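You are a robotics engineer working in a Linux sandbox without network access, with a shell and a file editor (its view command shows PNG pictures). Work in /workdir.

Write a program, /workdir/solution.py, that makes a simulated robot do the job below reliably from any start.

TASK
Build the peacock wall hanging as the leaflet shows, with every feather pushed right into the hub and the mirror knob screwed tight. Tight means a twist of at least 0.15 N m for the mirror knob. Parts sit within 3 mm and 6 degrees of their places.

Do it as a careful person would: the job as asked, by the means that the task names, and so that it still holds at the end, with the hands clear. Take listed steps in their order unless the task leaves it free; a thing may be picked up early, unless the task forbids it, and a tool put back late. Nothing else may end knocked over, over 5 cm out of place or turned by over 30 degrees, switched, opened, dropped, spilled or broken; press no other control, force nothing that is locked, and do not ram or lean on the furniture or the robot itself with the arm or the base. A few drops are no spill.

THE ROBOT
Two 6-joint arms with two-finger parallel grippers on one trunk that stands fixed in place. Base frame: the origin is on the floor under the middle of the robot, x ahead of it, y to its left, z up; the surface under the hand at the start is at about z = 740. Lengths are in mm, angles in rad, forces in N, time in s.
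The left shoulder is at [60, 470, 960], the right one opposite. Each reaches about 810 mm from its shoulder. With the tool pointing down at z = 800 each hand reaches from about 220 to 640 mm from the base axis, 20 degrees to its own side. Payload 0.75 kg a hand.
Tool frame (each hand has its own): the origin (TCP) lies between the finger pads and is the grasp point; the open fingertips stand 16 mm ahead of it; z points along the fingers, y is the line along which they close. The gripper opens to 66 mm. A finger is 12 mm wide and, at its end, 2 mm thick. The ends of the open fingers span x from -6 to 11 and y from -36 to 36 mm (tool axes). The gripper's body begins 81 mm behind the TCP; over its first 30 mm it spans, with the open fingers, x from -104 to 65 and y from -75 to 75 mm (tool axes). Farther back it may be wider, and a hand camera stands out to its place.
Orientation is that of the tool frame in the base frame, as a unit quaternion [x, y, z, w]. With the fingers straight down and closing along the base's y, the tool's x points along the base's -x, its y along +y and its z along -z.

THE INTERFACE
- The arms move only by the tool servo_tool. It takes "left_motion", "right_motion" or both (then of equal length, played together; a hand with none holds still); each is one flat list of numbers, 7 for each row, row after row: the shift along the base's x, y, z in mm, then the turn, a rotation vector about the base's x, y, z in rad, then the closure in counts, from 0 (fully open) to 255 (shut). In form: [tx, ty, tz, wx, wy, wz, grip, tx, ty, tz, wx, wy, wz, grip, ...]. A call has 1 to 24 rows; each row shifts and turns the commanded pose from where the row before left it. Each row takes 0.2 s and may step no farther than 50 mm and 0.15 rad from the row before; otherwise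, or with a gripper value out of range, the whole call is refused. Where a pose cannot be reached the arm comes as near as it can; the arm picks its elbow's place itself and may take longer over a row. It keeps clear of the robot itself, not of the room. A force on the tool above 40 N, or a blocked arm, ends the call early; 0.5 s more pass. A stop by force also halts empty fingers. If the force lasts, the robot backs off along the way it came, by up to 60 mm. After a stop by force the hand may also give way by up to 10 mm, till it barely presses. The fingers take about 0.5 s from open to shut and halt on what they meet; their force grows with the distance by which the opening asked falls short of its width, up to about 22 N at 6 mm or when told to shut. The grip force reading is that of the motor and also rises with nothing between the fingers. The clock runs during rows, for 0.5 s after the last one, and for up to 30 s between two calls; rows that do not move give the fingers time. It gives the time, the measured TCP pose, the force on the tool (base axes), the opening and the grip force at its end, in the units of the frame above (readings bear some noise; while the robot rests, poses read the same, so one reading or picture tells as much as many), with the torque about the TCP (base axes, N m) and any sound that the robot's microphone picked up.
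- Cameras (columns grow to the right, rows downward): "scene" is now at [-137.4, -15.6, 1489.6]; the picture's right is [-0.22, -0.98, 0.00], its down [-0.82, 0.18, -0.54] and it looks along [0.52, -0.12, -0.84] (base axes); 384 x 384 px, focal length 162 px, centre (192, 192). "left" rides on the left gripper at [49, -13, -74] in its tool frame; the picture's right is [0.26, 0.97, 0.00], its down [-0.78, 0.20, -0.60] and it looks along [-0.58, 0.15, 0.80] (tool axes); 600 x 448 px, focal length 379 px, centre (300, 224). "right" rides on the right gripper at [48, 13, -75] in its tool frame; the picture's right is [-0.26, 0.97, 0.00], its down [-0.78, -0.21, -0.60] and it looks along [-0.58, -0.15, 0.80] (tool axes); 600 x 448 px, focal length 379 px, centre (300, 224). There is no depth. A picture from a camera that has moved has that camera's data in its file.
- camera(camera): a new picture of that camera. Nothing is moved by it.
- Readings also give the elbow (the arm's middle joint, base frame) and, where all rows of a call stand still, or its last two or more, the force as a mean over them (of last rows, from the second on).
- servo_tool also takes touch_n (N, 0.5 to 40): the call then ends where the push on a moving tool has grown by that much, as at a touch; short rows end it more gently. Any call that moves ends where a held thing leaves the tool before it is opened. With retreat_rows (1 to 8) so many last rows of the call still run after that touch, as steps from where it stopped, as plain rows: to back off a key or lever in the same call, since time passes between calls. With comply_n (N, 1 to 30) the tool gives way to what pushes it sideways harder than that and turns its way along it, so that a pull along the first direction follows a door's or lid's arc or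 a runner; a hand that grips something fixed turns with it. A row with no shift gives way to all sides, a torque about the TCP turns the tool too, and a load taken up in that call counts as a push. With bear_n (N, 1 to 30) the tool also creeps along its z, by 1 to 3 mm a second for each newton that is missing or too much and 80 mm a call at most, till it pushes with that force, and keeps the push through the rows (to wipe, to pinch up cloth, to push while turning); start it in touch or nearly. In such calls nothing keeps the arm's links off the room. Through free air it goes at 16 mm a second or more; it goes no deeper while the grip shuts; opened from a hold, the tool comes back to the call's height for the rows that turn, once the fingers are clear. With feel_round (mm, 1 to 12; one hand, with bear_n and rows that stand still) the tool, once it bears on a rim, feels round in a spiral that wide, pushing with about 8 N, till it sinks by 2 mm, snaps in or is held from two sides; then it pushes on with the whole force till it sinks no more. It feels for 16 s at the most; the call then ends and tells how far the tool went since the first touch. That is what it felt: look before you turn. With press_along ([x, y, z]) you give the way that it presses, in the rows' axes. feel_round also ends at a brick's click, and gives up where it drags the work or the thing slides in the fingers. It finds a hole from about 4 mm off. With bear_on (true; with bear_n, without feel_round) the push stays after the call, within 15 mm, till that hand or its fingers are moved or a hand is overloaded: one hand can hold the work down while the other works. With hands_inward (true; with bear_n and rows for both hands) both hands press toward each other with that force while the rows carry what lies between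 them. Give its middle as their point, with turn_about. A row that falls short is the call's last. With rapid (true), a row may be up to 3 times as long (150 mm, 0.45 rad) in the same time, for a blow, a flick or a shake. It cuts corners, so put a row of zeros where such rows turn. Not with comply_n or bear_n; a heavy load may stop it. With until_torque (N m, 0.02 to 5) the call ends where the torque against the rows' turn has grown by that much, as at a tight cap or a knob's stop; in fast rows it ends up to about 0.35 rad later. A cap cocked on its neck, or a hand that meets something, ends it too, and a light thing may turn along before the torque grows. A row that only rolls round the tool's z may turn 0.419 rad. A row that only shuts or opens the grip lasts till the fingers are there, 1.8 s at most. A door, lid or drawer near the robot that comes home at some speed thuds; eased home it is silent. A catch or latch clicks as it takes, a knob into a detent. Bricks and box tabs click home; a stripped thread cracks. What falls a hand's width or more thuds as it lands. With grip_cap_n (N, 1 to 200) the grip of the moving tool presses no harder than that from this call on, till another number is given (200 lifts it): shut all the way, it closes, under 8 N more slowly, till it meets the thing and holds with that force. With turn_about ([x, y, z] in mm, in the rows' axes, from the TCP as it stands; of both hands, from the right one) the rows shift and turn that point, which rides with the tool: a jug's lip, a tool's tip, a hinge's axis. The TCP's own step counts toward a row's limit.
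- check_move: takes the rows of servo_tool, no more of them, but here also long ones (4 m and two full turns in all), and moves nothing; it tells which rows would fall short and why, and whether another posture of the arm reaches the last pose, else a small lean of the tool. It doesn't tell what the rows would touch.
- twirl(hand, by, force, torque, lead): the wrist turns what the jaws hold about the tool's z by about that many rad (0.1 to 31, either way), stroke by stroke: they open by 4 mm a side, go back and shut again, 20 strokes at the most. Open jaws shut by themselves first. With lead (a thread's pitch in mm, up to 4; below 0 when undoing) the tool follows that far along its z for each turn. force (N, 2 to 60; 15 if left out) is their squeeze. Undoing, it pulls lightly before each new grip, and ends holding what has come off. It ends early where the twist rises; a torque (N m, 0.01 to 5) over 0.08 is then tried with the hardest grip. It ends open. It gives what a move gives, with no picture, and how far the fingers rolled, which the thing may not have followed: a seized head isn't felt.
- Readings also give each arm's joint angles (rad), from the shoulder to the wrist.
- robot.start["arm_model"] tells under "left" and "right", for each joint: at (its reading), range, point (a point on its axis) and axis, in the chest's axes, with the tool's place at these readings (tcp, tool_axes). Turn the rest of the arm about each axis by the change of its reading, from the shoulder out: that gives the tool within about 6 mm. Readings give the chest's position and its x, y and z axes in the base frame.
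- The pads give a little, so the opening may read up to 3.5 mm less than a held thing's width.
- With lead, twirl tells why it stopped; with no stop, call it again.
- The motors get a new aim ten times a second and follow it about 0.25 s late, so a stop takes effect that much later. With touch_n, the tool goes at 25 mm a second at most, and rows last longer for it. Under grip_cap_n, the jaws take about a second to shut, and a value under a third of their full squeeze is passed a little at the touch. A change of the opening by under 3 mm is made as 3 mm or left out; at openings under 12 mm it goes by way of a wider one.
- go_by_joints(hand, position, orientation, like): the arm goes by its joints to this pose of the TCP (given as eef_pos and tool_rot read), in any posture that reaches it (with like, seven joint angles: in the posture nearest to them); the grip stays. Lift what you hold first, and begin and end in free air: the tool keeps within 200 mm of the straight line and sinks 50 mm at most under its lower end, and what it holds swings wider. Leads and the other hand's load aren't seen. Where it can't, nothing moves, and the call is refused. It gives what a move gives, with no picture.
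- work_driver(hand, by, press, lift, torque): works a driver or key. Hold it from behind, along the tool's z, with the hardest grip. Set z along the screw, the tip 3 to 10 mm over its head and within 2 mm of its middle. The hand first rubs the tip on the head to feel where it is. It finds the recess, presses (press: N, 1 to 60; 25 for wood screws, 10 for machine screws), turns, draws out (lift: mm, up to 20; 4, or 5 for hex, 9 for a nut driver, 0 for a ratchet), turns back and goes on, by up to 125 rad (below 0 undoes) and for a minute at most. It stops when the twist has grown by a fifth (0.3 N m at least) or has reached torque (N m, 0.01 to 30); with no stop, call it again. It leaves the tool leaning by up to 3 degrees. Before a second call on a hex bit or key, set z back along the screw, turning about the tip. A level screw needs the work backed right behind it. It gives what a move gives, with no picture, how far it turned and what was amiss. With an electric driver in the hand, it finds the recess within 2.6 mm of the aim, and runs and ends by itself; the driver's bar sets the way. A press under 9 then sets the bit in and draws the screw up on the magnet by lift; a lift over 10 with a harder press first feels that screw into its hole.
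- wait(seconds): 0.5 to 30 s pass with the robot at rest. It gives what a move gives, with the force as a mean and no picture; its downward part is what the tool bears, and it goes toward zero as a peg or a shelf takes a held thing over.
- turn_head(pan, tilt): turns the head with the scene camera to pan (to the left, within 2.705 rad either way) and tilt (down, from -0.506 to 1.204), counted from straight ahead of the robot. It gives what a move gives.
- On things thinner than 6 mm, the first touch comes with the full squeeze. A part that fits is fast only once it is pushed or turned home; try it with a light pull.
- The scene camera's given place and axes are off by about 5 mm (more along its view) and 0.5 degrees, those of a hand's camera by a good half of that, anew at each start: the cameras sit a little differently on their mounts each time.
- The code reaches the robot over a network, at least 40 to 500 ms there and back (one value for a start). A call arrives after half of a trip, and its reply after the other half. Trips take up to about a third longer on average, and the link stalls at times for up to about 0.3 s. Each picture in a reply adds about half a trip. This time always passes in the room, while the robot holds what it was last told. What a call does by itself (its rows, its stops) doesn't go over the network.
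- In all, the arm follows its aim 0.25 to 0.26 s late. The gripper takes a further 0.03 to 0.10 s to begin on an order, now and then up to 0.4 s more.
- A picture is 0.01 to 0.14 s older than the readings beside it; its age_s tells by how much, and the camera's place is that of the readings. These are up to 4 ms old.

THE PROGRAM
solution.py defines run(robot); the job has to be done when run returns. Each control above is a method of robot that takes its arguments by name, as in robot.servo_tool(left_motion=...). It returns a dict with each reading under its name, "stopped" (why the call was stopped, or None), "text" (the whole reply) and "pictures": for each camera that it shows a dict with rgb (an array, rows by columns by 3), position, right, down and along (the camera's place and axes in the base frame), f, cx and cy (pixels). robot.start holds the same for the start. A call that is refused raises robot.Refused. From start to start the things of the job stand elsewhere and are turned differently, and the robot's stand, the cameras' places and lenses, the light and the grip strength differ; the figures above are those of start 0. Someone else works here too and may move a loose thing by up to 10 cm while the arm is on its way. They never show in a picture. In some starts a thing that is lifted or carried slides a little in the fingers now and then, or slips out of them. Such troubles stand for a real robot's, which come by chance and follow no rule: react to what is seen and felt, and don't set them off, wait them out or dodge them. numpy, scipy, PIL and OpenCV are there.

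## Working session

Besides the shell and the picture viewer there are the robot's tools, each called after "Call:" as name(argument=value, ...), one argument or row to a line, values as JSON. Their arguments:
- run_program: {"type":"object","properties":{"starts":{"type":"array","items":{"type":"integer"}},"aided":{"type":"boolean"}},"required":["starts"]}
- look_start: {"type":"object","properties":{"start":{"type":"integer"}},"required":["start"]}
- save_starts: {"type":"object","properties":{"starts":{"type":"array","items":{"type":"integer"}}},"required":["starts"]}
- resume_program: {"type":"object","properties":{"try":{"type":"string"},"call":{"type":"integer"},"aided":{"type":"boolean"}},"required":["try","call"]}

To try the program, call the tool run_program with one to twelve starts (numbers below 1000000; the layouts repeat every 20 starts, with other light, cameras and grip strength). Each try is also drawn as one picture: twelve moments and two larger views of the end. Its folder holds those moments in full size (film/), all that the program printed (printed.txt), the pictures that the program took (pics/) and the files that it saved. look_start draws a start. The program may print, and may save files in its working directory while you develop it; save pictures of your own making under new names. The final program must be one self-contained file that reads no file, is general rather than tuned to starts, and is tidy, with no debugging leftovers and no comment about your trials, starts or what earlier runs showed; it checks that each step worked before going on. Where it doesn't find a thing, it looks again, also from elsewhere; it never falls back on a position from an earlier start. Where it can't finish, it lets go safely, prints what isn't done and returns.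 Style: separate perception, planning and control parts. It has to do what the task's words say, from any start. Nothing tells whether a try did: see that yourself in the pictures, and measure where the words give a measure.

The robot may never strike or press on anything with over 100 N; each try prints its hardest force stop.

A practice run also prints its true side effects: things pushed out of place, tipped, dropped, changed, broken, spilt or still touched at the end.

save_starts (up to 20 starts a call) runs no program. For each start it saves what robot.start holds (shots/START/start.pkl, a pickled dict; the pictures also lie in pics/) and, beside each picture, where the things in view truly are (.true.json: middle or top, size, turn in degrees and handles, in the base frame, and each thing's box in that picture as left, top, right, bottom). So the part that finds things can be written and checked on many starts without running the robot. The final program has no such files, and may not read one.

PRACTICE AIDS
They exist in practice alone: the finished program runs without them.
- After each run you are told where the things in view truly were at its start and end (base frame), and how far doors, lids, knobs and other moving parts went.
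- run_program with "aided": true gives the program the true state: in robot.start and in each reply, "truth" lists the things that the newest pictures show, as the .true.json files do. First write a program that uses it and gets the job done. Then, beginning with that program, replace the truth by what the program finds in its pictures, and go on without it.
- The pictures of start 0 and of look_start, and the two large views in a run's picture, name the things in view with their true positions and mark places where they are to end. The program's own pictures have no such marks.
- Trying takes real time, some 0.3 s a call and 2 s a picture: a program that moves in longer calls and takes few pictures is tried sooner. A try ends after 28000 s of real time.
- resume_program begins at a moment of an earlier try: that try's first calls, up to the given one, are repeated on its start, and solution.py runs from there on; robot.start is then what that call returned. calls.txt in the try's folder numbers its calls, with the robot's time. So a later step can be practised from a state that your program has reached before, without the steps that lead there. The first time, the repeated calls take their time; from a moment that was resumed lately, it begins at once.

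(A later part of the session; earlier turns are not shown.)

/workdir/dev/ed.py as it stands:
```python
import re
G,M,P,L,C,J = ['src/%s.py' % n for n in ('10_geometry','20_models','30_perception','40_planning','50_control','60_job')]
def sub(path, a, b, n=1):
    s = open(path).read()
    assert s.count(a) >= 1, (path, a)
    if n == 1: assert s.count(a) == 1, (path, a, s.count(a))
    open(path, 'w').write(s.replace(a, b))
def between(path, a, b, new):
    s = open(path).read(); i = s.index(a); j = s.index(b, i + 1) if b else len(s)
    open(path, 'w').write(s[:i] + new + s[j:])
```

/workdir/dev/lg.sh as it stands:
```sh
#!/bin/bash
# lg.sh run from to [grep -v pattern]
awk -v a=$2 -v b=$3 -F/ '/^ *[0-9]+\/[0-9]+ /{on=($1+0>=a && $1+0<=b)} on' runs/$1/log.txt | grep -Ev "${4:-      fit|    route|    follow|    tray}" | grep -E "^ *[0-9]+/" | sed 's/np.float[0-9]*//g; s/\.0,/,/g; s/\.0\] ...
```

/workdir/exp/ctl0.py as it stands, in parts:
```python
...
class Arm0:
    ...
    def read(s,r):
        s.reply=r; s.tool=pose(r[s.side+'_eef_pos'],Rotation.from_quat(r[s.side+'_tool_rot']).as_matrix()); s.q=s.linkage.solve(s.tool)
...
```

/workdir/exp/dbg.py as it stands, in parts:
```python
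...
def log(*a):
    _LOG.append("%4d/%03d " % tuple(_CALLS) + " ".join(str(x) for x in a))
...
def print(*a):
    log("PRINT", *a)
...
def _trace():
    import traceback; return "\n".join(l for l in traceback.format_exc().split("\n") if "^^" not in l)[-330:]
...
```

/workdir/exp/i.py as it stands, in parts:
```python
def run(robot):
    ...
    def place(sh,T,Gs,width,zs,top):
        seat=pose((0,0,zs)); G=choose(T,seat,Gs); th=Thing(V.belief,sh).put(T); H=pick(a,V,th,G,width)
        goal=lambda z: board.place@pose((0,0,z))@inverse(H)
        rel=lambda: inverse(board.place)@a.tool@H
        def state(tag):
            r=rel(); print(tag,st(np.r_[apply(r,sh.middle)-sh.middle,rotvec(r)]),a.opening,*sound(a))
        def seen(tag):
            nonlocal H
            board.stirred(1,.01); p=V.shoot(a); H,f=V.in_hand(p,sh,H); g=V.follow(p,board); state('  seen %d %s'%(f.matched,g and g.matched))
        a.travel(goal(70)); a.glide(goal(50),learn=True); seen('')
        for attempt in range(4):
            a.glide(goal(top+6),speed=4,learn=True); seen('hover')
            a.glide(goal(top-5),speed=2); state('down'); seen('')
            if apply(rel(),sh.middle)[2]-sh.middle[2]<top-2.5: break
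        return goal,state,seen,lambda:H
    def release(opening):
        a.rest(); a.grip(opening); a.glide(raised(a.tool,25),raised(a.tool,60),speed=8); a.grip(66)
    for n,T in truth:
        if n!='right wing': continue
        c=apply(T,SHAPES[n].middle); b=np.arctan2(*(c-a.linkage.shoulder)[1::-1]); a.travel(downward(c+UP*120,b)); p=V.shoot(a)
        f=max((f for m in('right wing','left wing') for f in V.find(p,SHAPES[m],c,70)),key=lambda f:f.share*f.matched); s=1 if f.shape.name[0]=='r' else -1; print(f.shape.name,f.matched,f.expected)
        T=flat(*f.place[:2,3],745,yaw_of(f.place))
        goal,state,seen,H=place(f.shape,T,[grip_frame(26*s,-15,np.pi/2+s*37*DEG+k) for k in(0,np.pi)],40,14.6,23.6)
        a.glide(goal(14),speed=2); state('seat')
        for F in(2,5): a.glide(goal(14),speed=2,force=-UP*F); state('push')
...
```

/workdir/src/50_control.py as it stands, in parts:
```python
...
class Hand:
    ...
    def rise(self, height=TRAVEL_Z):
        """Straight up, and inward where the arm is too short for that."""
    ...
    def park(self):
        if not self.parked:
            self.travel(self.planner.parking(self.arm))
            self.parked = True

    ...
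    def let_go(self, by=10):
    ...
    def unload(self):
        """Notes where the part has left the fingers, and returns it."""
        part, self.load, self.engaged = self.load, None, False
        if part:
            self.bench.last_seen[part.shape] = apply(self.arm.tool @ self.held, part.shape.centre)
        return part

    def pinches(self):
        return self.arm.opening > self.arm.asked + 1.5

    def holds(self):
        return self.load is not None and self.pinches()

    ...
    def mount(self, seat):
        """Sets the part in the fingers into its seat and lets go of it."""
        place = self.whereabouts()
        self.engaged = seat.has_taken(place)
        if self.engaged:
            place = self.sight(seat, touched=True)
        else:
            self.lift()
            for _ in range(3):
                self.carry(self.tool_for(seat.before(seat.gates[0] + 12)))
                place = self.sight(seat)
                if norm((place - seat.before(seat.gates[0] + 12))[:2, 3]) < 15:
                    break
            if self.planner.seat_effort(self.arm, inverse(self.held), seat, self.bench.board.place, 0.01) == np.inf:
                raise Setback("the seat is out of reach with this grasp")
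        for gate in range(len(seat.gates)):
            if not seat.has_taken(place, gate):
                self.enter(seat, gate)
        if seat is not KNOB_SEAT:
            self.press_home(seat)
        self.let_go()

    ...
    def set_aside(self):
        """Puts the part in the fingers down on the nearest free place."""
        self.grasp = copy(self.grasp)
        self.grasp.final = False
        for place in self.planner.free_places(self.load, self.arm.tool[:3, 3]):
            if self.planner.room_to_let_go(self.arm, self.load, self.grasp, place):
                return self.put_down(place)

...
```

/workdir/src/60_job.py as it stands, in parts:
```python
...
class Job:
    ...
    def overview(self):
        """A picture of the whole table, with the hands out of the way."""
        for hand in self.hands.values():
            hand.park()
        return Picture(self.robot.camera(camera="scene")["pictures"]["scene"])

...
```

View /workdir/v/m.png

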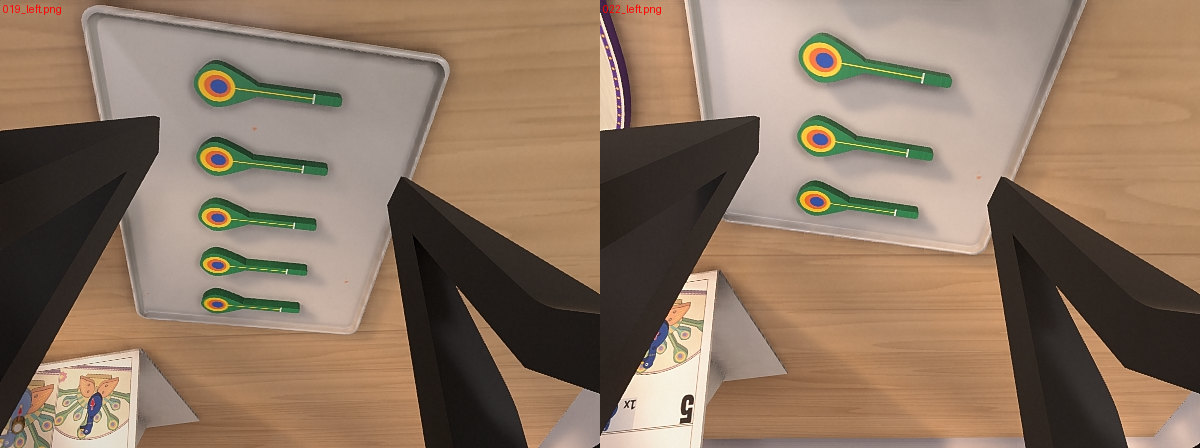

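```bash
cd /workdir && cat > /tmp/e.py <<'E'
exec(open('dev/ed.py').read())
between(C, '''        for _ in range(3):
            try:
                if self.holds() and not self.engaged:''', None, '''        for attempt in range(4):
            try:
                if self.holds() and not self.engaged and attempt < 2:
                    self.set_aside()
                if self.pinches():
                    self.let_go()
                self.unload()
                return self.rise()
            except Exception as setback:
                if not isinstance(setback, Setback): log("PRINT CRASH", _trace())  # DBG
                print("Setback:", setback)


''')
sub(J, '''                hand.park()
            except Setback as setback:''', '''                hand.park()
            except Exception as setback:''')
E
python3 /tmp/e.py && ./build.sh; tail -c 300 src/50_control.py | cat -A | tail -4; grep -hiE "thud|crack|click" runs/033_start*/log.txt | cut -c1-200 | head -5; head -24 src/10_geometry.py
```

```text
                if not isinstance(setback, Setback): log("PRINT CRASH", _trace())  # DBG$
                print("Setback:", setback)$
$
$
"""Builds the peacock wall hanging: nine feathers, two wings, the body and the mirror knob.

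Parts of this file: geometry, models of the things, perception, planning, control, the job.
Lengths are in mm, angles in rad, forces in N. A pose is a 4 x 4 matrix.
"""
from collections import Counter
from copy import copy
from functools import cache, cached_property
from itertools import islice, product

import cv2
import numpy as np
from scipy import fft
from scipy.optimize import linear_sum_assignment
from scipy.spatial.transform import Rotation

# ======================================================================================
# Geometry
# ======================================================================================

UP = np.array([0.0, 0.0, 1.0])
DEG = np.pi / 180
```

Call:
run_program(
  starts=[21,23,26,29,30,32,33,34,36,38,39],
  aided=true,
)

```text
start 21: the program ran to its end; ended at 2924 s after 1509 calls; force stops 0; side effects: none; picture: runs/036_start21/film.png
truly, at the start (base frame, mm): peacock board middle [417.0, -65.0, 766.0], turned -177.0 degrees; long feather middle [285.0, 268.0, 750.0], turned -72.0 degrees; short feather middle [288.0, -306.0, 750.0], turned 12.0 degrees; long feather middle [340.0, 286.0, 750.0], turned -72.0 degrees; short feather middle [305.0, -359.0, 750.0], turned 47.0 degrees; long feather middle [396.0, 304.0, 750.0], turned -72.0 degrees; short feather middle [311.0, -415.0, 750.0], turned 12.0 degrees; long feather middle [451.0, 323.0, 750.0], turned -72.0 degrees; short feather middle [323.0, -470.0, 750.0], turned 12.0 degrees; long feather middle [512.0, 367.0, 750.0], turned -66.0 degrees; peacock wing middle [394.0, -359.0, 750.0], turned 31.0 degrees; peacock wing middle [490.0, -320.0, 750.0], turned 155.0 degrees; peacock body middle [492.0, -417.0, 750.0], turned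 -78.0 degrees; mirror knob middle [392.0, -437.0, 752.0], turned -78.0 degrees; peacock piece tray middle [403.0, -367.0, 746.0], turned -78.0 degrees; long feather tray middle [396.0, 304.0, 746.0], turned -72.0 degrees
truly, at the end (base frame, mm): peacock board middle [361.0, 34.0, 766.0], turned -173.0 degrees; long feather middle [274.0, 52.0, 755.0], turned -161.0 degrees; short feather middle [305.0, 39.0, 755.0], turned -140.0 degrees; long feather middle [309.0, 7.0, 755.0], turned -122.0 degrees; short feather middle [385.0, 21.0, 755.0], turned -62.0 degrees; long feather middle [363.0, -2.0, 779.0], turned -83.0 degrees; short feather middle [414.0, 53.0, 755.0], turned -25.0 degrees; long feather middle [417.0, 20.0, 755.0], turned -44.0 degrees; short feather middle [341.0, 17.0, 755.0], turned -102.0 degrees; long feather middle [440.0, 73.0, 755.0], turned -4.0 degrees; peacock wing middle [384.0, 100.0, 770.0], turned -174.0 degrees; peacock wing middle [322.0, 92.0, 770.0], turned -172.0 degrees; peacock body middle [356.0, 64.0, 779.0], turned -172.0 degrees; mirror knob middle [354.0, 91.0, 798.0], turned -71.0 degrees; long feather tray middle [396.0, 304.0, 746.0], turned -72.0 degrees; peacock piece tray middle [403.0, -367.0, 746.0], turned -78.0 degrees
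a pose is out of reach
1509/469 a pose is out of reach
1509/469 a pose is out of reach
1509/469 a pose is out of reach
1509/469 a pose is out of reach
1509/469 a pose is out of reach
1509/469 a pose is out of reach
1509/469 a pose is out of reach
1509/469 a pose is out of reach
1509/469 a pose is out of reach
1509/469 a pose is out of reach
1509/469 a pose is out of reach
1509/469 a pose is out of reach
1509/469 a pose is out of reach
1509/469 Giving up: a pose is out of reach
1509/469 a pose is out of reach
1509/469 a pose is out of reach
1509/469 a pose is out of reach
1509/469 a pose is out of reach
1509/469 a pose is out of reach
1509/469 Not done: the long feathers, tightening the knob.
{'alias 5 7': 2, 'approach': 1, 'alias 0 8': 1, 'alias 0 1': 3, 'refit short feather': 5, 'press short feather': 1, 'press right wing': 1, 'refit long feather': 7, 'enter long feather': 26, 'alias 17 16': 1, 'alias 20 23': 1, 'alias 21 23': 1, 'alias 0 3': 1, 'alias 32 44': 1, 'alias 17 17': 1, 'alias 12 13': 1, 'alias 30 32': 1, 'alias 12 15': 1, 'alias 10 13': 1, 'alias 35 38': 1, 'alias 30 31': 1, 'alias 15 14': 1, 'alias 9 8': 1, 'alias 18 20': 1, 'alias 23 23': 1, 'alias 34 43': 1, 'alias 24 22': 1, 'alias 25 30': 1, 'alias 10 10': 1, 'alias 19 20': 1, 'alias 33 35': 1, 'alias 13 14': 1} moves 61 [1509, 469] real 3149 cpu 229

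start 23: the program ran to its end; ended at 1145 s after 667 calls; force stops 0; side effects: none; picture: runs/036_start23/film.png
truly, at the start (base frame, mm): peacock board middle [481.0, 7.0, 766.0], turned 5.0 degrees; long feather middle [369.0, 314.0, 750.0], turned -82.0 degrees; short feather middle [400.0, -266.0, 750.0], turned 0.0 degrees; long feather middle [427.0, 322.0, 750.0], turned -82.0 degrees; short feather middle [400.0, -322.0, 750.0], turned 0.0 degrees; long feather middle [484.0, 330.0, 750.0], turned -82.0 degrees; short feather middle [400.0, -378.0, 750.0], turned 0.0 degrees; long feather middle [542.0, 338.0, 750.0], turned -82.0 degrees; short feather middle [400.0, -434.0, 750.0], turned 0.0 degrees; long feather middle [599.0, 346.0, 750.0], turned -82.0 degrees; peacock wing middle [487.0, -268.0, 750.0], turned -176.0 degrees; peacock wing middle [599.0, -303.0, 750.0], turned -90.0 degrees; peacock body middle [577.0, -417.0, 750.0], turned -90.0 degrees; mirror knob middle [474.0, -416.0, 752.0], turned -90.0 degrees; peacock piece tray middle [500.0, -350.0, 746.0], turned -90.0 degrees; long feather tray middle [484.0, 330.0, 746.0], turned -82.0 degrees
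truly, at the end (base frame, mm): peacock board middle [385.0, -20.0, 766.0], turned -1.0 degrees; long feather middle [386.0, 20.0, 755.0], turned 89.0 degrees; short feather middle [440.0, -34.0, 755.0], turned 30.0 degrees; long feather middle [440.0, 0.0, 755.0], turned 50.0 degrees; short feather middle [330.0, -32.0, 755.0], turned 149.0 degrees; long feather middle [332.0, 2.0, 755.0], turned 128.0 degrees; short feather middle [364.0, -5.0, 755.0], turned 110.0 degrees; long feather middle [301.0, -49.0, 755.0], turned 169.0 degrees; short feather middle [407.0, -5.0, 755.0], turned 70.0 degrees; long feather middle [468.0, -51.0, 755.0], turned 10.0 degrees; peacock wing middle [353.0, -82.0, 770.0], turned -1.0 degrees; peacock wing middle [415.0, -83.0, 770.0], turned -1.0 degrees; peacock body middle [386.0, -50.0, 780.0], turned -1.0 degrees; long feather tray middle [484.0, 330.0, 746.0], turned -82.0 degrees; peacock piece tray middle [500.0, -350.0, 746.0], turned -90.0 degrees
 667/168 The peacock is built, and its knob is tight.
{'press short feather': 1} moves 19 [667, 168] real 1767 cpu 62

start 26: the program ran to its end; ended at 2039 s after 1029 calls; force stops 0; side effects: none; picture: runs/036_start26/film.png
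truly, at the start (base frame, mm): peacock board middle [502.0, 119.0, 766.0], turned -164.0 degrees; long feather middle [365.0, 491.0, 750.0], turned -98.0 degrees; short feather middle [403.0, -134.0, 750.0], turned -2.0 degrees; long feather middle [422.0, 483.0, 750.0], turned -98.0 degrees; short feather middle [400.0, -190.0, 750.0], turned -2.0 degrees; long feather middle [479.0, 475.0, 750.0], turned -98.0 degrees; short feather middle [398.0, -246.0, 750.0], turned -2.0 degrees; long feather middle [537.0, 467.0, 750.0], turned -98.0 degrees; short feather middle [396.0, -302.0, 750.0], turned -2.0 degrees; long feather middle [707.0, 431.0, 745.0], turned 45.0 degrees; peacock wing middle [489.0, -127.0, 750.0], turned -64.0 degrees; peacock wing middle [573.0, -210.0, 750.0], turned 80.0 degrees; peacock body middle [573.0, -292.0, 750.0], turned -92.0 degrees; mirror knob middle [471.0, -287.0, 752.0], turned -92.0 degrees; long feather tray middle [479.0, 475.0, 746.0], turned -98.0 degrees; peacock piece tray middle [499.0, -222.0, 746.0], turned -92.0 degrees
truly, at the end (base frame, mm): peacock board middle [403.0, 115.0, 766.0], turned -157.0 degrees; long feather middle [469.0, 174.0, 755.0], turned 12.0 degrees; short feather middle [389.0, 92.0, 755.0], turned -86.0 degrees; long feather middle [418.0, 78.0, 755.0], turned -68.0 degrees; short feather middle [429.0, 109.0, 755.0], turned -48.0 degrees; long feather middle [361.0, 75.0, 755.0], turned -107.0 degrees; short feather middle [450.0, 148.0, 755.0], turned -8.0 degrees; long feather middle [314.0, 111.0, 755.0], turned -147.0 degrees; short feather middle [347.0, 105.0, 755.0], turned -126.0 degrees; long feather middle [460.0, 116.0, 755.0], turned -29.0 degrees; peacock wing middle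 [407.0, 184.0, 770.0], turned -157.0 degrees; peacock wing middle [350.0, 160.0, 770.0], turned -158.0 degrees; peacock body middle [390.0, 143.0, 780.0], turned -157.0 degrees; mirror knob middle [381.0, 167.0, 791.0], turned 11.0 degrees; long feather tray middle [479.0, 475.0, 746.0], turned -98.0 degrees; peacock piece tray middle [499.0, -222.0, 746.0], turned -92.0 degrees
 298/090 the long feather is not where it was
 322/098 stopped in row 4 (left hand): the held thing left the tool; the co
1029/243 The peacock is built, and its knob is tight.
{'approach': 1} moves 34 [1029, 243] real 2654 cpu 99

start 29: the program ran to its end; ended at 1744 s after 990 calls; force stops 0; side effects: none; picture: runs/036_start29/film.png
truly, at the start (base frame, mm): peacock board middle [397.0, -26.0, 766.0], turned 168.0 degrees; long feather middle [276.0, 405.0, 750.0], turned -98.0 degrees; short feather middle [291.0, -228.0, 750.0], turned 169.0 degrees; long feather middle [334.0, 398.0, 750.0], turned -98.0 degrees; short feather middle [282.0, -275.0, 750.0], turned 0.0 degrees; long feather middle [391.0, 390.0, 750.0], turned -98.0 degrees; short feather middle [282.0, -331.0, 750.0], turned 0.0 degrees; long feather middle [449.0, 382.0, 750.0], turned -98.0 degrees; short feather middle [283.0, -387.0, 750.0], turned 0.0 degrees; long feather middle [634.0, 363.0, 745.0], turned -101.0 degrees; peacock wing middle [407.0, -301.0, 750.0], turned 90.0 degrees; peacock wing middle [473.0, -227.0, 750.0], turned 83.0 degrees; peacock body middle [459.0, -369.0, 750.0], turned -90.0 degrees; mirror knob middle [357.0, -368.0, 752.0], turned -90.0 degrees; peacock piece tray middle [382.0, -302.0, 746.0], turned -90.0 degrees; long feather tray middle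 [391.0, 390.0, 746.0], turned -98.0 degrees
truly, at the end (base frame, mm): peacock board middle [309.0, 38.0, 766.0], turned -173.0 degrees; long feather middle [367.0, 20.0, 755.0], turned -46.0 degrees; long feather middle [212.0, 55.0, 755.0], turned -163.0 degrees; short feather middle [288.0, 13.0, 755.0], turned -102.0 degrees; long feather middle [392.0, 76.0, 755.0], turned -5.0 degrees; long feather middle [351.0, 207.0, 745.0], turned 179.0 degrees; long feather middle [314.0, -6.0, 755.0], turned -83.0 degrees; peacock wing middle [332.0, 103.0, 770.0], turned -173.0 degrees; peacock wing middle [270.0, 96.0, 770.0], turned -173.0 degrees; peacock body middle [304.0, 68.0, 780.0], turned -174.0 degrees; mirror knob middle [302.0, 94.0, 792.0], turned -102.0 degrees; long feather tray middle [391.0, 390.0, 746.0], turned -98.0 degrees; peacock piece tray middle [382.0, -302.0, 746.0], turned -90.0 degrees
 134/049 the short feather is not where it was
 363/119 stopped in row 1 (right hand): the held thing left the tool; the c
 546/171 the board has moved
 807/198 stopped in row 8 (left hand): the held thing left the tool; the co
 850/211 nothing in reach would help
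 891/223 nothing in reach would help
 908/228 stopped in row 4 (left hand): the held thing left the tool; the co
 948/239 nothing in reach would help
 989/251 Giving up: nothing in reach would help
 990/251 Not done: the long feathers.
{'enter long feather': 2, 'alias 0 6': 1, 'refit long feather': 2} moves 26 [990, 251] real 2414 cpu 144

start 30: the program ran to its end; ended at 1812 s after 951 calls; force stops 0; side effects: none; picture: runs/036_start30/film.png
truly, at the start (base frame, mm): peacock board middle [421.0, -4.0, 766.0], turned 162.0 degrees; long feather middle [299.0, 315.0, 750.0], turned -87.0 degrees; short feather middle [329.0, -242.0, 750.0], turned 167.0 degrees; long feather middle [357.0, 318.0, 750.0], turned -87.0 degrees; short feather middle [341.0, -320.0, 750.0], turned -3.0 degrees; long feather middle [415.0, 321.0, 750.0], turned -87.0 degrees; short feather middle [338.0, -375.0, 750.0], turned -3.0 degrees; long feather middle [472.0, 324.0, 750.0], turned -87.0 degrees; short feather middle [336.0, -431.0, 750.0], turned -3.0 degrees; long feather middle [671.0, 310.0, 745.0], turned -130.0 degrees; peacock wing middle [434.0, -290.0, 750.0], turned -73.0 degrees; peacock wing middle [527.0, -267.0, 750.0], turned 23.0 degrees; peacock body middle [513.0, -422.0, 750.0], turned -93.0 degrees; mirror knob middle [411.0, -417.0, 752.0], turned -93.0 degrees; peacock piece tray middle [439.0, -352.0, 746.0], turned -93.0 degrees; long feather tray middle [415.0, 321.0, 746.0], turned -87.0 degrees
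truly, at the end (base frame, mm): peacock board middle [346.0, 10.0, 766.0], turned 165.0 degrees; long feather middle [273.0, 61.0, 755.0], turned 174.0 degrees; short feather middle [404.0, 7.0, 755.0], turned -44.0 degrees; long feather middle [335.0, -29.0, 755.0], turned -106.0 degrees; short feather middle [321.0, 1.0, 755.0], turned -126.0 degrees; long feather middle [435.0, 16.0, 755.0], turned -25.0 degrees; short feather middle [363.0, -11.0, 755.0], turned -85.0 degrees; long feather middle [288.0, 5.0, 755.0], turned -146.0 degrees; short feather middle [296.0, 37.0, 755.0], turned -165.0 degrees; long feather middle [394.0, -25.0, 755.0], turned -65.0 degrees; peacock wing middle [393.0, 61.0, 770.0], turned 165.0 degrees; peacock wing middle [333.0, 78.0, 770.0], turned 164.0 degrees; peacock body middle [353.0, 39.0, 780.0], turned 165.0 degrees; mirror knob middle [361.0, 64.0, 792.0], turned -121.0 degrees; peacock piece tray middle [439.0, -352.0, 746.0], turned -93.0 degrees; long feather tray middle [415.0, 321.0, 746.0], turned -87.0 degrees
  85/029 the short feather is not where it was
 299/099 the fingers did not get round the long feather
 450/136 the left wing does not go in
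 580/165 the right wing does not go in
 951/228 The peacock is built, and its knob is tight.
{'alias 0 2': 1, 'enter left wing': 5, 'enter right wing': 5, 'enter body': 1, 'refit body': 1} moves 22 [951, 228] real 2793 cpu 74

start 32: the program ran to its end; ended at 1611 s after 860 calls; force stops 0; side effects: none; picture: runs/036_start32/film.png
truly, at the start (base frame, mm): peacock board middle [510.0, -46.0, 766.0], turned -169.0 degrees; long feather middle [364.0, 259.0, 750.0], turned -86.0 degrees; short feather middle [410.0, -251.0, 750.0], turned 164.0 degrees; long feather middle [422.0, 263.0, 750.0], turned -86.0 degrees; short feather middle [395.0, -316.0, 750.0], turned 158.0 degrees; long feather middle [480.0, 267.0, 750.0], turned -86.0 degrees; short feather middle [406.0, -385.0, 750.0], turned -5.0 degrees; long feather middle [537.0, 271.0, 750.0], turned -86.0 degrees; short feather middle [401.0, -440.0, 750.0], turned -5.0 degrees; long feather middle [736.0, 340.0, 745.0], turned -136.0 degrees; peacock wing middle [477.0, -317.0, 750.0], turned -4.0 degrees; peacock wing middle [602.0, -361.0, 750.0], turned -171.0 degrees; peacock body middle [578.0, -439.0, 750.0], turned -95.0 degrees; peacock piece tray middle [508.0, -365.0, 746.0], turned -95.0 degrees; long feather tray middle [480.0, 267.0, 746.0], turned -86.0 degrees
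truly, at the end (base frame, mm): peacock board middle [397.0, -71.0, 766.0], turned -164.0 degrees; long feather middle [350.0, -105.0, 755.0], turned -114.0 degrees; long feather middle [308.0, -65.0, 755.0], turned -153.0 degrees; long feather middle [469.0, -19.0, 755.0], turned 5.0 degrees; short feather middle [339.0, -75.0, 755.0], turned -132.0 degrees; long feather middle [407.0, -109.0, 755.0], turned -74.0 degrees; long feather middle [454.0, -76.0, 755.0], turned -34.0 degrees; peacock wing middle [409.0, -3.0, 770.0], turned -164.0 degrees; peacock wing middle [349.0, -20.0, 770.0], turned -164.0 degrees; peacock body middle [387.0, -42.0, 780.0], turned -164.0 degrees; mirror knob middle [381.0, -16.0, 792.0], turned -108.0 degrees; peacock piece tray middle [508.0, -365.0, 746.0], turned -95.0 degrees; long feather tray middle [480.0, 267.0, 746.0], turned -86.0 degrees
  34/015 the board is not where it was
 860/221 The peacock is built, and its knob is tight.
{'approach': 2, 'enter long feather': 3, 'alias 0 4': 1, 'refit short feather': 3, 'refit long feather': 4} moves 32 [860, 221] real 2263 cpu 82

start 33: the program ran to its end; ended at 1393 s after 683 calls; force stops 0; side effects: none; picture: runs/036_start33/film.png
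truly, at the start (base frame, mm): peacock board middle [379.0, -107.0, 766.0], turned -166.0 degrees; long feather middle [259.0, 271.0, 750.0], turned -98.0 degrees; short feather middle [312.0, -330.0, 750.0], turned 151.0 degrees; long feather middle [317.0, 264.0, 750.0], turned -98.0 degrees; short feather middle [292.0, -383.0, 750.0], turned 2.0 degrees; long feather middle [374.0, 256.0, 750.0], turned -98.0 degrees; short feather middle [294.0, -439.0, 750.0], turned 2.0 degrees; long feather middle [432.0, 249.0, 750.0], turned -98.0 degrees; short feather middle [296.0, -495.0, 750.0], turned 2.0 degrees; long feather middle [489.0, 241.0, 750.0], turned -98.0 degrees; peacock wing middle [407.0, -320.0, 750.0], turned 2.0 degrees; peacock wing middle [480.0, -405.0, 750.0], turned -74.0 degrees; peacock body middle [472.0, -472.0, 750.0], turned -88.0 degrees; mirror knob middle [369.0, -474.0, 752.0], turned -88.0 degrees; peacock piece tray middle [393.0, -408.0, 746.0], turned -88.0 degrees; long feather tray middle [374.0, 256.0, 746.0], turned -98.0 degrees
truly, at the end (base frame, mm): peacock board middle [383.0, -87.0, 766.0], turned -167.0 degrees; long feather middle [334.0, -119.0, 755.0], turned -118.0 degrees; long feather middle [441.0, -94.0, 755.0], turned -37.0 degrees; long feather middle [458.0, -39.0, 755.0], turned 3.0 degrees; short feather middle [365.0, -107.0, 755.0], turned -99.0 degrees; long feather middle [392.0, -127.0, 755.0], turned -77.0 degrees; short feather middle [326.0, -88.0, 755.0], turned -138.0 degrees; long feather middle [294.0, -76.0, 755.0], turned -159.0 degrees; peacock wing middle [400.0, -20.0, 770.0], turned -167.0 degrees; peacock wing middle [339.0, -34.0, 770.0], turned -167.0 degrees; peacock body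 middle [375.0, -58.0, 780.0], turned -167.0 degrees; mirror knob middle [370.0, -32.0, 791.0], turned -116.0 degrees; peacock piece tray middle [393.0, -408.0, 746.0], turned -88.0 degrees; long feather tray middle [374.0, 256.0, 746.0], turned -98.0 degrees
 284/088 the fingers did not get round the long feather
 683/164 The peacock is built, and its knob is tight.
{'alias 10 13': 1, 'alias 13 18': 1} moves 19 [683, 164] real 2033 cpu 53

start 34: the program ran to its end; ended at 1258 s after 721 calls; force stops 0; side effects: none; picture: runs/036_start34/film.png
truly, at the start (base frame, mm): peacock board middle [374.0, -42.0, 766.0], turned 27.0 degrees; long feather middle [282.0, 349.0, 750.0], turned -96.0 degrees; short feather middle [273.0, -267.0, 750.0], turned -1.0 degrees; long feather middle [339.0, 343.0, 750.0], turned -96.0 degrees; short feather middle [272.0, -323.0, 750.0], turned -1.0 degrees; long feather middle [397.0, 337.0, 750.0], turned -96.0 degrees; short feather middle [271.0, -379.0, 750.0], turned -1.0 degrees; long feather middle [455.0, 331.0, 750.0], turned -96.0 degrees; short feather middle [270.0, -435.0, 750.0], turned -1.0 degrees; long feather middle [512.0, 325.0, 750.0], turned -96.0 degrees; peacock wing middle [370.0, -265.0, 750.0], turned -62.0 degrees; peacock wing middle [471.0, -308.0, 750.0], turned -91.0 degrees; peacock body middle [447.0, -422.0, 750.0], turned -91.0 degrees; mirror knob middle [344.0, -418.0, 752.0], turned -91.0 degrees; peacock piece tray middle [372.0, -353.0, 746.0], turned -91.0 degrees; long feather tray middle [397.0, 337.0, 746.0], turned -96.0 degrees
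truly, at the end (base frame, mm): peacock board middle [354.0, 4.0, 766.0], turned 18.0 degrees; long feather middle [399.0, 41.0, 755.0], turned 70.0 degrees; short feather middle [410.0, 10.0, 755.0], turned 51.0 degrees; long feather middle [295.0, 6.0, 755.0], turned 149.0 degrees; short feather middle [369.0, 25.0, 755.0], turned 91.0 degrees; long feather middle [444.0, 2.0, 755.0], turned 29.0 degrees; short feather middle [306.0, -25.0, 755.0], turned 167.0 degrees; long feather middle [342.0, 42.0, 755.0], turned 108.0 degrees; short feather middle [329.0, 12.0, 755.0], turned 128.0 degrees; long feather middle [284.0, -51.0, 755.0], turned -172.0 degrees; peacock wing middle [344.0, -64.0, 770.0], turned 18.0 degrees; peacock wing middle [403.0, -45.0, 770.0], turned 18.0 degrees; peacock body middle [365.0, -24.0, 780.0], turned 18.0 degrees; peacock piece tray middle [372.0, -353.0, 746.0], turned -91.0 degrees; long feather tray middle [397.0, 337.0, 746.0], turned -96.0 degrees
 721/182 The peacock is built, and its knob is tight.
{'enter short feather': 1, 'enter long feather': 1, 'press long feather': 1, 'refit long feather': 1, 'approach': 1} moves 22 [721, 182] real 1893 cpu 61

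start 36: the program ran to its end; ended at 889 s after 440 calls; force stops 0; side effects: none; picture: runs/036_start36/film.png
truly, at the start (base frame, mm): peacock board middle [504.0, 96.0, 766.0], turned 170.0 degrees; long feather middle [379.0, 388.0, 750.0], turned -90.0 degrees; short feather middle [395.0, -176.0, 750.0], turned 3.0 degrees; long feather middle [437.0, 388.0, 750.0], turned -90.0 degrees; short feather middle [398.0, -231.0, 750.0], turned 3.0 degrees; long feather middle [495.0, 387.0, 750.0], turned -90.0 degrees; short feather middle [401.0, -287.0, 750.0], turned 3.0 degrees; long feather middle [553.0, 387.0, 750.0], turned -90.0 degrees; short feather middle [405.0, -343.0, 750.0], turned 3.0 degrees; long feather middle [704.0, 461.0, 745.0], turned -130.0 degrees; peacock wing middle [513.0, -243.0, 750.0], turned 122.0 degrees; peacock wing middle [596.0, -201.0, 750.0], turned -87.0 degrees; peacock body middle [580.0, -316.0, 750.0], turned -87.0 degrees; long feather tray middle [495.0, 387.0, 746.0], turned -90.0 degrees; peacock piece tray middle [500.0, -254.0, 746.0], turned -87.0 degrees
truly, at the end (base frame, mm): peacock board middle [376.0, -1.0, 766.0], turned 165.0 degrees; long feather middle [379.0, 388.0, 750.0], turned -90.0 degrees; short feather middle [396.0, -183.0, 750.0], turned -58.0 degrees; long feather middle [437.0, 388.0, 750.0], turned -90.0 degrees; short feather middle [394.0, -22.0, 755.0], turned -83.0 degrees; long feather middle [495.0, 387.0, 750.0], turned -90.0 degrees; short feather middle [351.0, -11.0, 755.0], turned -124.0 degrees; long feather middle [553.0, 387.0, 750.0], turned -90.0 degrees; short feather middle [326.0, 25.0, 755.0], turned -163.0 degrees; long feather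 middle [704.0, 461.0, 745.0], turned -130.0 degrees; peacock wing middle [513.0, -243.0, 750.0], turned 122.0 degrees; peacock wing middle [596.0, -201.0, 750.0], turned -87.0 degrees; peacock body middle [580.0, -316.0, 750.0], turned -87.0 degrees; mirror knob middle [477.0, -321.0, 752.0], turned -87.0 degrees; long feather tray middle [495.0, 387.0, 746.0], turned -90.0 degrees; peacock piece tray middle [500.0, -254.0, 746.0], turned -87.0 degrees
 264/078 nothing in reach would help
 308/090 nothing in reach would help
 352/102 nothing in reach would help
 396/114 nothing in reach would help
 439/126 Giving up: nothing in reach would help
 440/126 Not done: the short feathers, the long feathers, the wings, the bo
{'approach': 1} moves 17 [440, 126] real 734 cpu 77

start 38: the program ran to its end; ended at 1387 s after 741 calls; force stops 0; side effects: none; picture: runs/036_start38/film.png
truly, at the start (base frame, mm): peacock board middle [472.0, -3.0, 766.0], turned -94.0 degrees; long feather middle [371.0, 335.0, 750.0], turned -87.0 degrees; short feather middle [396.0, -218.0, 750.0], turned -1.0 degrees; long feather middle [429.0, 338.0, 750.0], turned -87.0 degrees; short feather middle [395.0, -274.0, 750.0], turned -1.0 degrees; long feather middle [487.0, 340.0, 750.0], turned -87.0 degrees; short feather middle [394.0, -330.0, 750.0], turned -1.0 degrees; long feather middle [545.0, 343.0, 750.0], turned -87.0 degrees; short feather middle [393.0, -386.0, 750.0], turned -1.0 degrees; long feather middle [698.0, 411.0, 745.0], turned -101.0 degrees; peacock wing middle [503.0, -218.0, 750.0], turned -14.0 degrees; peacock wing middle [594.0, -258.0, 750.0], turned -91.0 degrees; peacock body middle [570.0, -372.0, 750.0], turned -91.0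 degrees; long feather tray middle [487.0, 340.0, 746.0], turned -87.0 degrees; peacock piece tray middle [494.0, -303.0, 746.0], turned -91.0 degrees
truly, at the end (base frame, mm): peacock board middle [347.0, 21.0, 766.0], turned -100.0 degrees; long feather middle [377.0, 71.0, 755.0], turned 29.0 degrees; short feather middle [366.0, 40.0, 755.0], turned 9.0 degrees; long feather middle [305.0, -55.0, 755.0], turned -88.0 degrees; short feather middle [344.0, 78.0, 755.0], turned 51.0 degrees; long feather middle [386.0, 14.0, 755.0], turned -11.0 degrees; short feather middle [358.0, -3.0, 755.0], turned -32.0 degrees; long feather middle [334.0, 109.0, 755.0], turned 68.0 degrees; short feather middle [324.0, -30.0, 755.0], turned -70.0 degrees; long feather middle [358.0, -36.0, 755.0], turned -50.0 degrees; peacock wing middle [292.0, 64.0, 770.0], turned -100.0 degrees; peacock wing middle [281.0, 2.0, 770.0], turned -100.0 degrees; peacock body middle [317.0, 26.0, 779.0], turned -101.0 degrees; mirror knob middle [291.0, 32.0, 791.0], turned -122.0 degrees; long feather tray middle [487.0, 340.0, 746.0], turned -87.0 degrees; peacock piece tray middle [494.0, -303.0, 746.0], turned -91.0 degrees
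 217/069 stopped in row 4 (left hand): the held thing left the tool; the co
 306/098 the long feather is not where it was
 329/109 nothing in reach would help
 741/183 The peacock is built, and its knob is tight.
{'alias 0 1': 1, 'refit long feather': 1} moves 21 [741, 183] real 2489 cpu 68

start 39: the program ran to its end; ended at 1962 s after 1050 calls; force stops 0; side effects: none; picture: runs/036_start39/film.png
truly, at the start (base frame, mm): peacock board middle [496.0, -16.0, 766.0], turned -6.0 degrees; long feather middle [368.0, 312.0, 750.0], turned -87.0 degrees; short feather middle [381.0, -281.0, 750.0], turned 3.0 degrees; long feather middle [425.0, 315.0, 750.0], turned -87.0 degrees; short feather middle [383.0, -340.0, 750.0], turned 162.0 degrees; long feather middle [483.0, 318.0, 750.0], turned -87.0 degrees; short feather middle [387.0, -393.0, 750.0], turned 3.0 degrees; long feather middle [541.0, 322.0, 750.0], turned -87.0 degrees; short feather middle [391.0, -449.0, 750.0], turned 3.0 degrees; long feather middle [742.0, 288.0, 745.0], turned 136.0 degrees; peacock wing middle [494.0, -309.0, 750.0], turned -87.0 degrees; peacock wing middle [584.0, -255.0, 750.0], turned -162.0 degrees; peacock body middle [566.0, -422.0, 750.0], turned -87.0 degrees; long feather tray middle [483.0, 318.0, 746.0], turned -87.0 degrees
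truly, at the end (base frame, mm): peacock board middle [400.0, 7.0, 766.0], turned -8.0 degrees; long feather middle [347.0, 33.0, 755.0], turned 124.0 degrees; short feather middle [423.0, 19.0, 755.0], turned 62.0 degrees; long feather middle [457.0, 19.0, 755.0], turned 41.0 degrees; short feather middle [453.0, -14.0, 755.0], turned 21.0 degrees; long feather middle [313.0, -11.0, 755.0], turned 162.0 degrees; short feather middle [343.0, 1.0, 755.0], turned 144.0 degrees; long feather middle [405.0, 47.0, 755.0], turned 82.0 degrees; short feather middle [380.0, 25.0, 755.0], turned 102.0 degrees; long feather middle [480.0, -35.0, 755.0], turned 1.0 degrees; peacock wing middle [361.0, -50.0, 770.0], turned -8.0 degrees; peacock wing middle [422.0, -59.0, 770.0], turned -8.0 degrees; peacock body middle [397.0, -23.0, 780.0], turned -8.0 degrees; mirror knob middle [392.0, -49.0, 792.0], turned -149.0 degrees; peacock piece tray middle [376.0, -294.0, 746.0], turned -143.0 degrees; long feather tray middle [483.0, 318.0, 746.0], turned -87.0 degrees
  33/015 the board is not where it was
 360/113 the fingers did not get round the right wing
 375/119 the fingers did not get round the right wing
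 428/135 the fingers did not get round the right wing
 439/139 the fingers did not get round the right wing
 452/143 the fingers did not get round the right wing
 466/147 the fingers did not get round the right wing
 516/160 the fingers missed the right wing
 542/169 the fingers missed the right wing
 694/220 the fingers did not get round the short feather
1050/273 The peacock is built, and its knob is tight.
{'alias 1 5': 1, 'approach': 5, 'enter long feather': 1, 'enter knob': 1, 'refit short feather': 2, 'refit long feather': 3} moves 40 [1050, 273] real 2642 cpu 126
```

```bash
cd /workdir; cat > dev/mv.sh <<'E'
#!/bin/bash
# mv.sh run from to : moves and setbacks
dev/lg.sh $1 $2 $3 "XXXX" 400 | grep -E "MOVE|PRINT|STOP|EXAMINED|dragged|RETRY refit|board cost|resurvey${4:+|$4}" | sed 's/ | -\?0\.0 -\?0\.0 / /g; s/\([0-9]\)\.[0-9]\([] ]\)/\1\2/g' | cut -c1-${5:-135}
E
chmod +x dev/mv.sh; dev/mv.sh 036_start36 0 270
```

```text
 29/013 board cost 127.14585835108045 [((25.4), [-120, -80]), ((26.5), [-120, -60])]
 29/013 MOVE left board [510 144 750 169] w6 lean(0 0) cost 0 [470 117 750 169] 
 43/016 dragged [478 125 750 169]
 43/016 board cost 104.06949447993868 [((23.3), [-100, -60]), ((24.3), [-100, -40])]
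 43/016 MOVE left board [478 125 750 169] w6 lean(0 0) cost 0 [428 95 750 169] 
 56/019 dragged [435 100 750 168]
 56/019 board cost 94.1076225116136 [((22.7), [-60, -40]), ((23.9), [-60, -20])]
 56/019 MOVE left board [435 100 750 168] w6 lean(0 0) cost 0 [405 80 750 168] 
 69/022 dragged [405 80 750 167]
 69/022 board cost 44.82527062743626 [((39.9), [-20, -20]), ((40.7), [-20, -40])]
 69/022 MOVE left board [405 80 750 167] w6 lean(-0 -0) cost 0 [385 60 750 167] 
 82/025 dragged [395 69 750 167]
 82/025 board cost 43.51881963748726 [((38.5), [-20, 0]), ((40.6), [-20, -20])]
 82/025 MOVE left board [395 69 750 167] w6 lean(0 0) cost 0 [375 69 750 167] 
 95/028 dragged [382 73 750 167]
 95/028 board cost 40.613905599032265 [((34.1), [0, -40]), ((42.4), [0, 40])]
 95/028 MOVE left board [382 73 750 167] w6 lean(0 -0) cost 0 [382 33 750 167] 
 108/031 dragged [385 38 750 166]
 108/031 board cost 34.661535702766464 [((40.7), [0, 40]), ((43.3), [0, 60])]
 108/031 MOVE right shortF [375 -342 745 3] w24 lean(0 -0) cost 0 seat 0 
 133/039 MOVE right shortF [371 -194 745 29] w24 lean(0 -0) cost 0 seat 1 
 136/040 MOVE right shortF [371 -286 745 3] w24 lean(0 -0) cost 0 seat 1 
 159/048 MOVE right shortF [366 -230 745 4] w24 lean(0 -0) cost 0 seat 2 
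 182/056 board cost 24 [(24.1, [0, 20]), (24.1, [20, 0])]
 193/060 EXAMINED shortF area 658 tilt 0 [361 -173 744 | -0 -0 3] 0 744.0
 193/060 board cost 24 [((7.8), [40, 120]), (24.1, [0, 20])]
 193/060 MOVE left board [391 46 750 165] w6 lean(0 -0) cost 0 [404 86 750 165] 
 207/063 dragged [397 76 750 163]
 207/063 board cost 24 [(0.2, [-20, -40]), ((7.6), [0, 100])]
 207/063 MOVE left board [397 76 750 163] w6 lean(0 0) cost 0 [377 36 750 163] 
 221/066 dragged [385 44 750 165]
 221/066 board cost 24 [(24.1, [0, 20]), (24.1, [20, 0])]
 225/068 resurvey 0.92 [510 400 740 0] [495 396 738 0]
 225/068 resurvey 0.93 [510 -250 740 4] [501 -248 739 3]
 232/071 EXAMINED shortF area 677 tilt 2 [361 -173 743 | -1 -1 3] 2 744.0
 232/071 MOVE right shortF [361 -173 743 | -1 -1 3] w24 lean(-1 -0) cost 0 [379 -152 745 -60] TUMBLED
 253/074 EXAMINED shortF area 668 tilt 3 [379 -150 744 | -3 1 -60] 1 744.0
 253/074 board cost 24 [(24.1, [0, 20]), (24.1, [20, 0])]
 264/078 EXAMINED shortF area 670 tilt 3 [379 -151 745 | -2 2 -60] 1 744.0
 264/078 board cost 24 [(24.1, [0, 20]), (24.1, [20, 0])]
 264/078 PRINT Setback: nothing in reach would help
 264/078 board cost 24 [(24.1, [0, 20]), (24.1, [20, 0])]
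 269/080 resurvey 0.92 [510 400 740 0] [495 396 738 0]
 269/080 resurvey 0.93 [510 -250 740 4] [501 -248 739 3]
```

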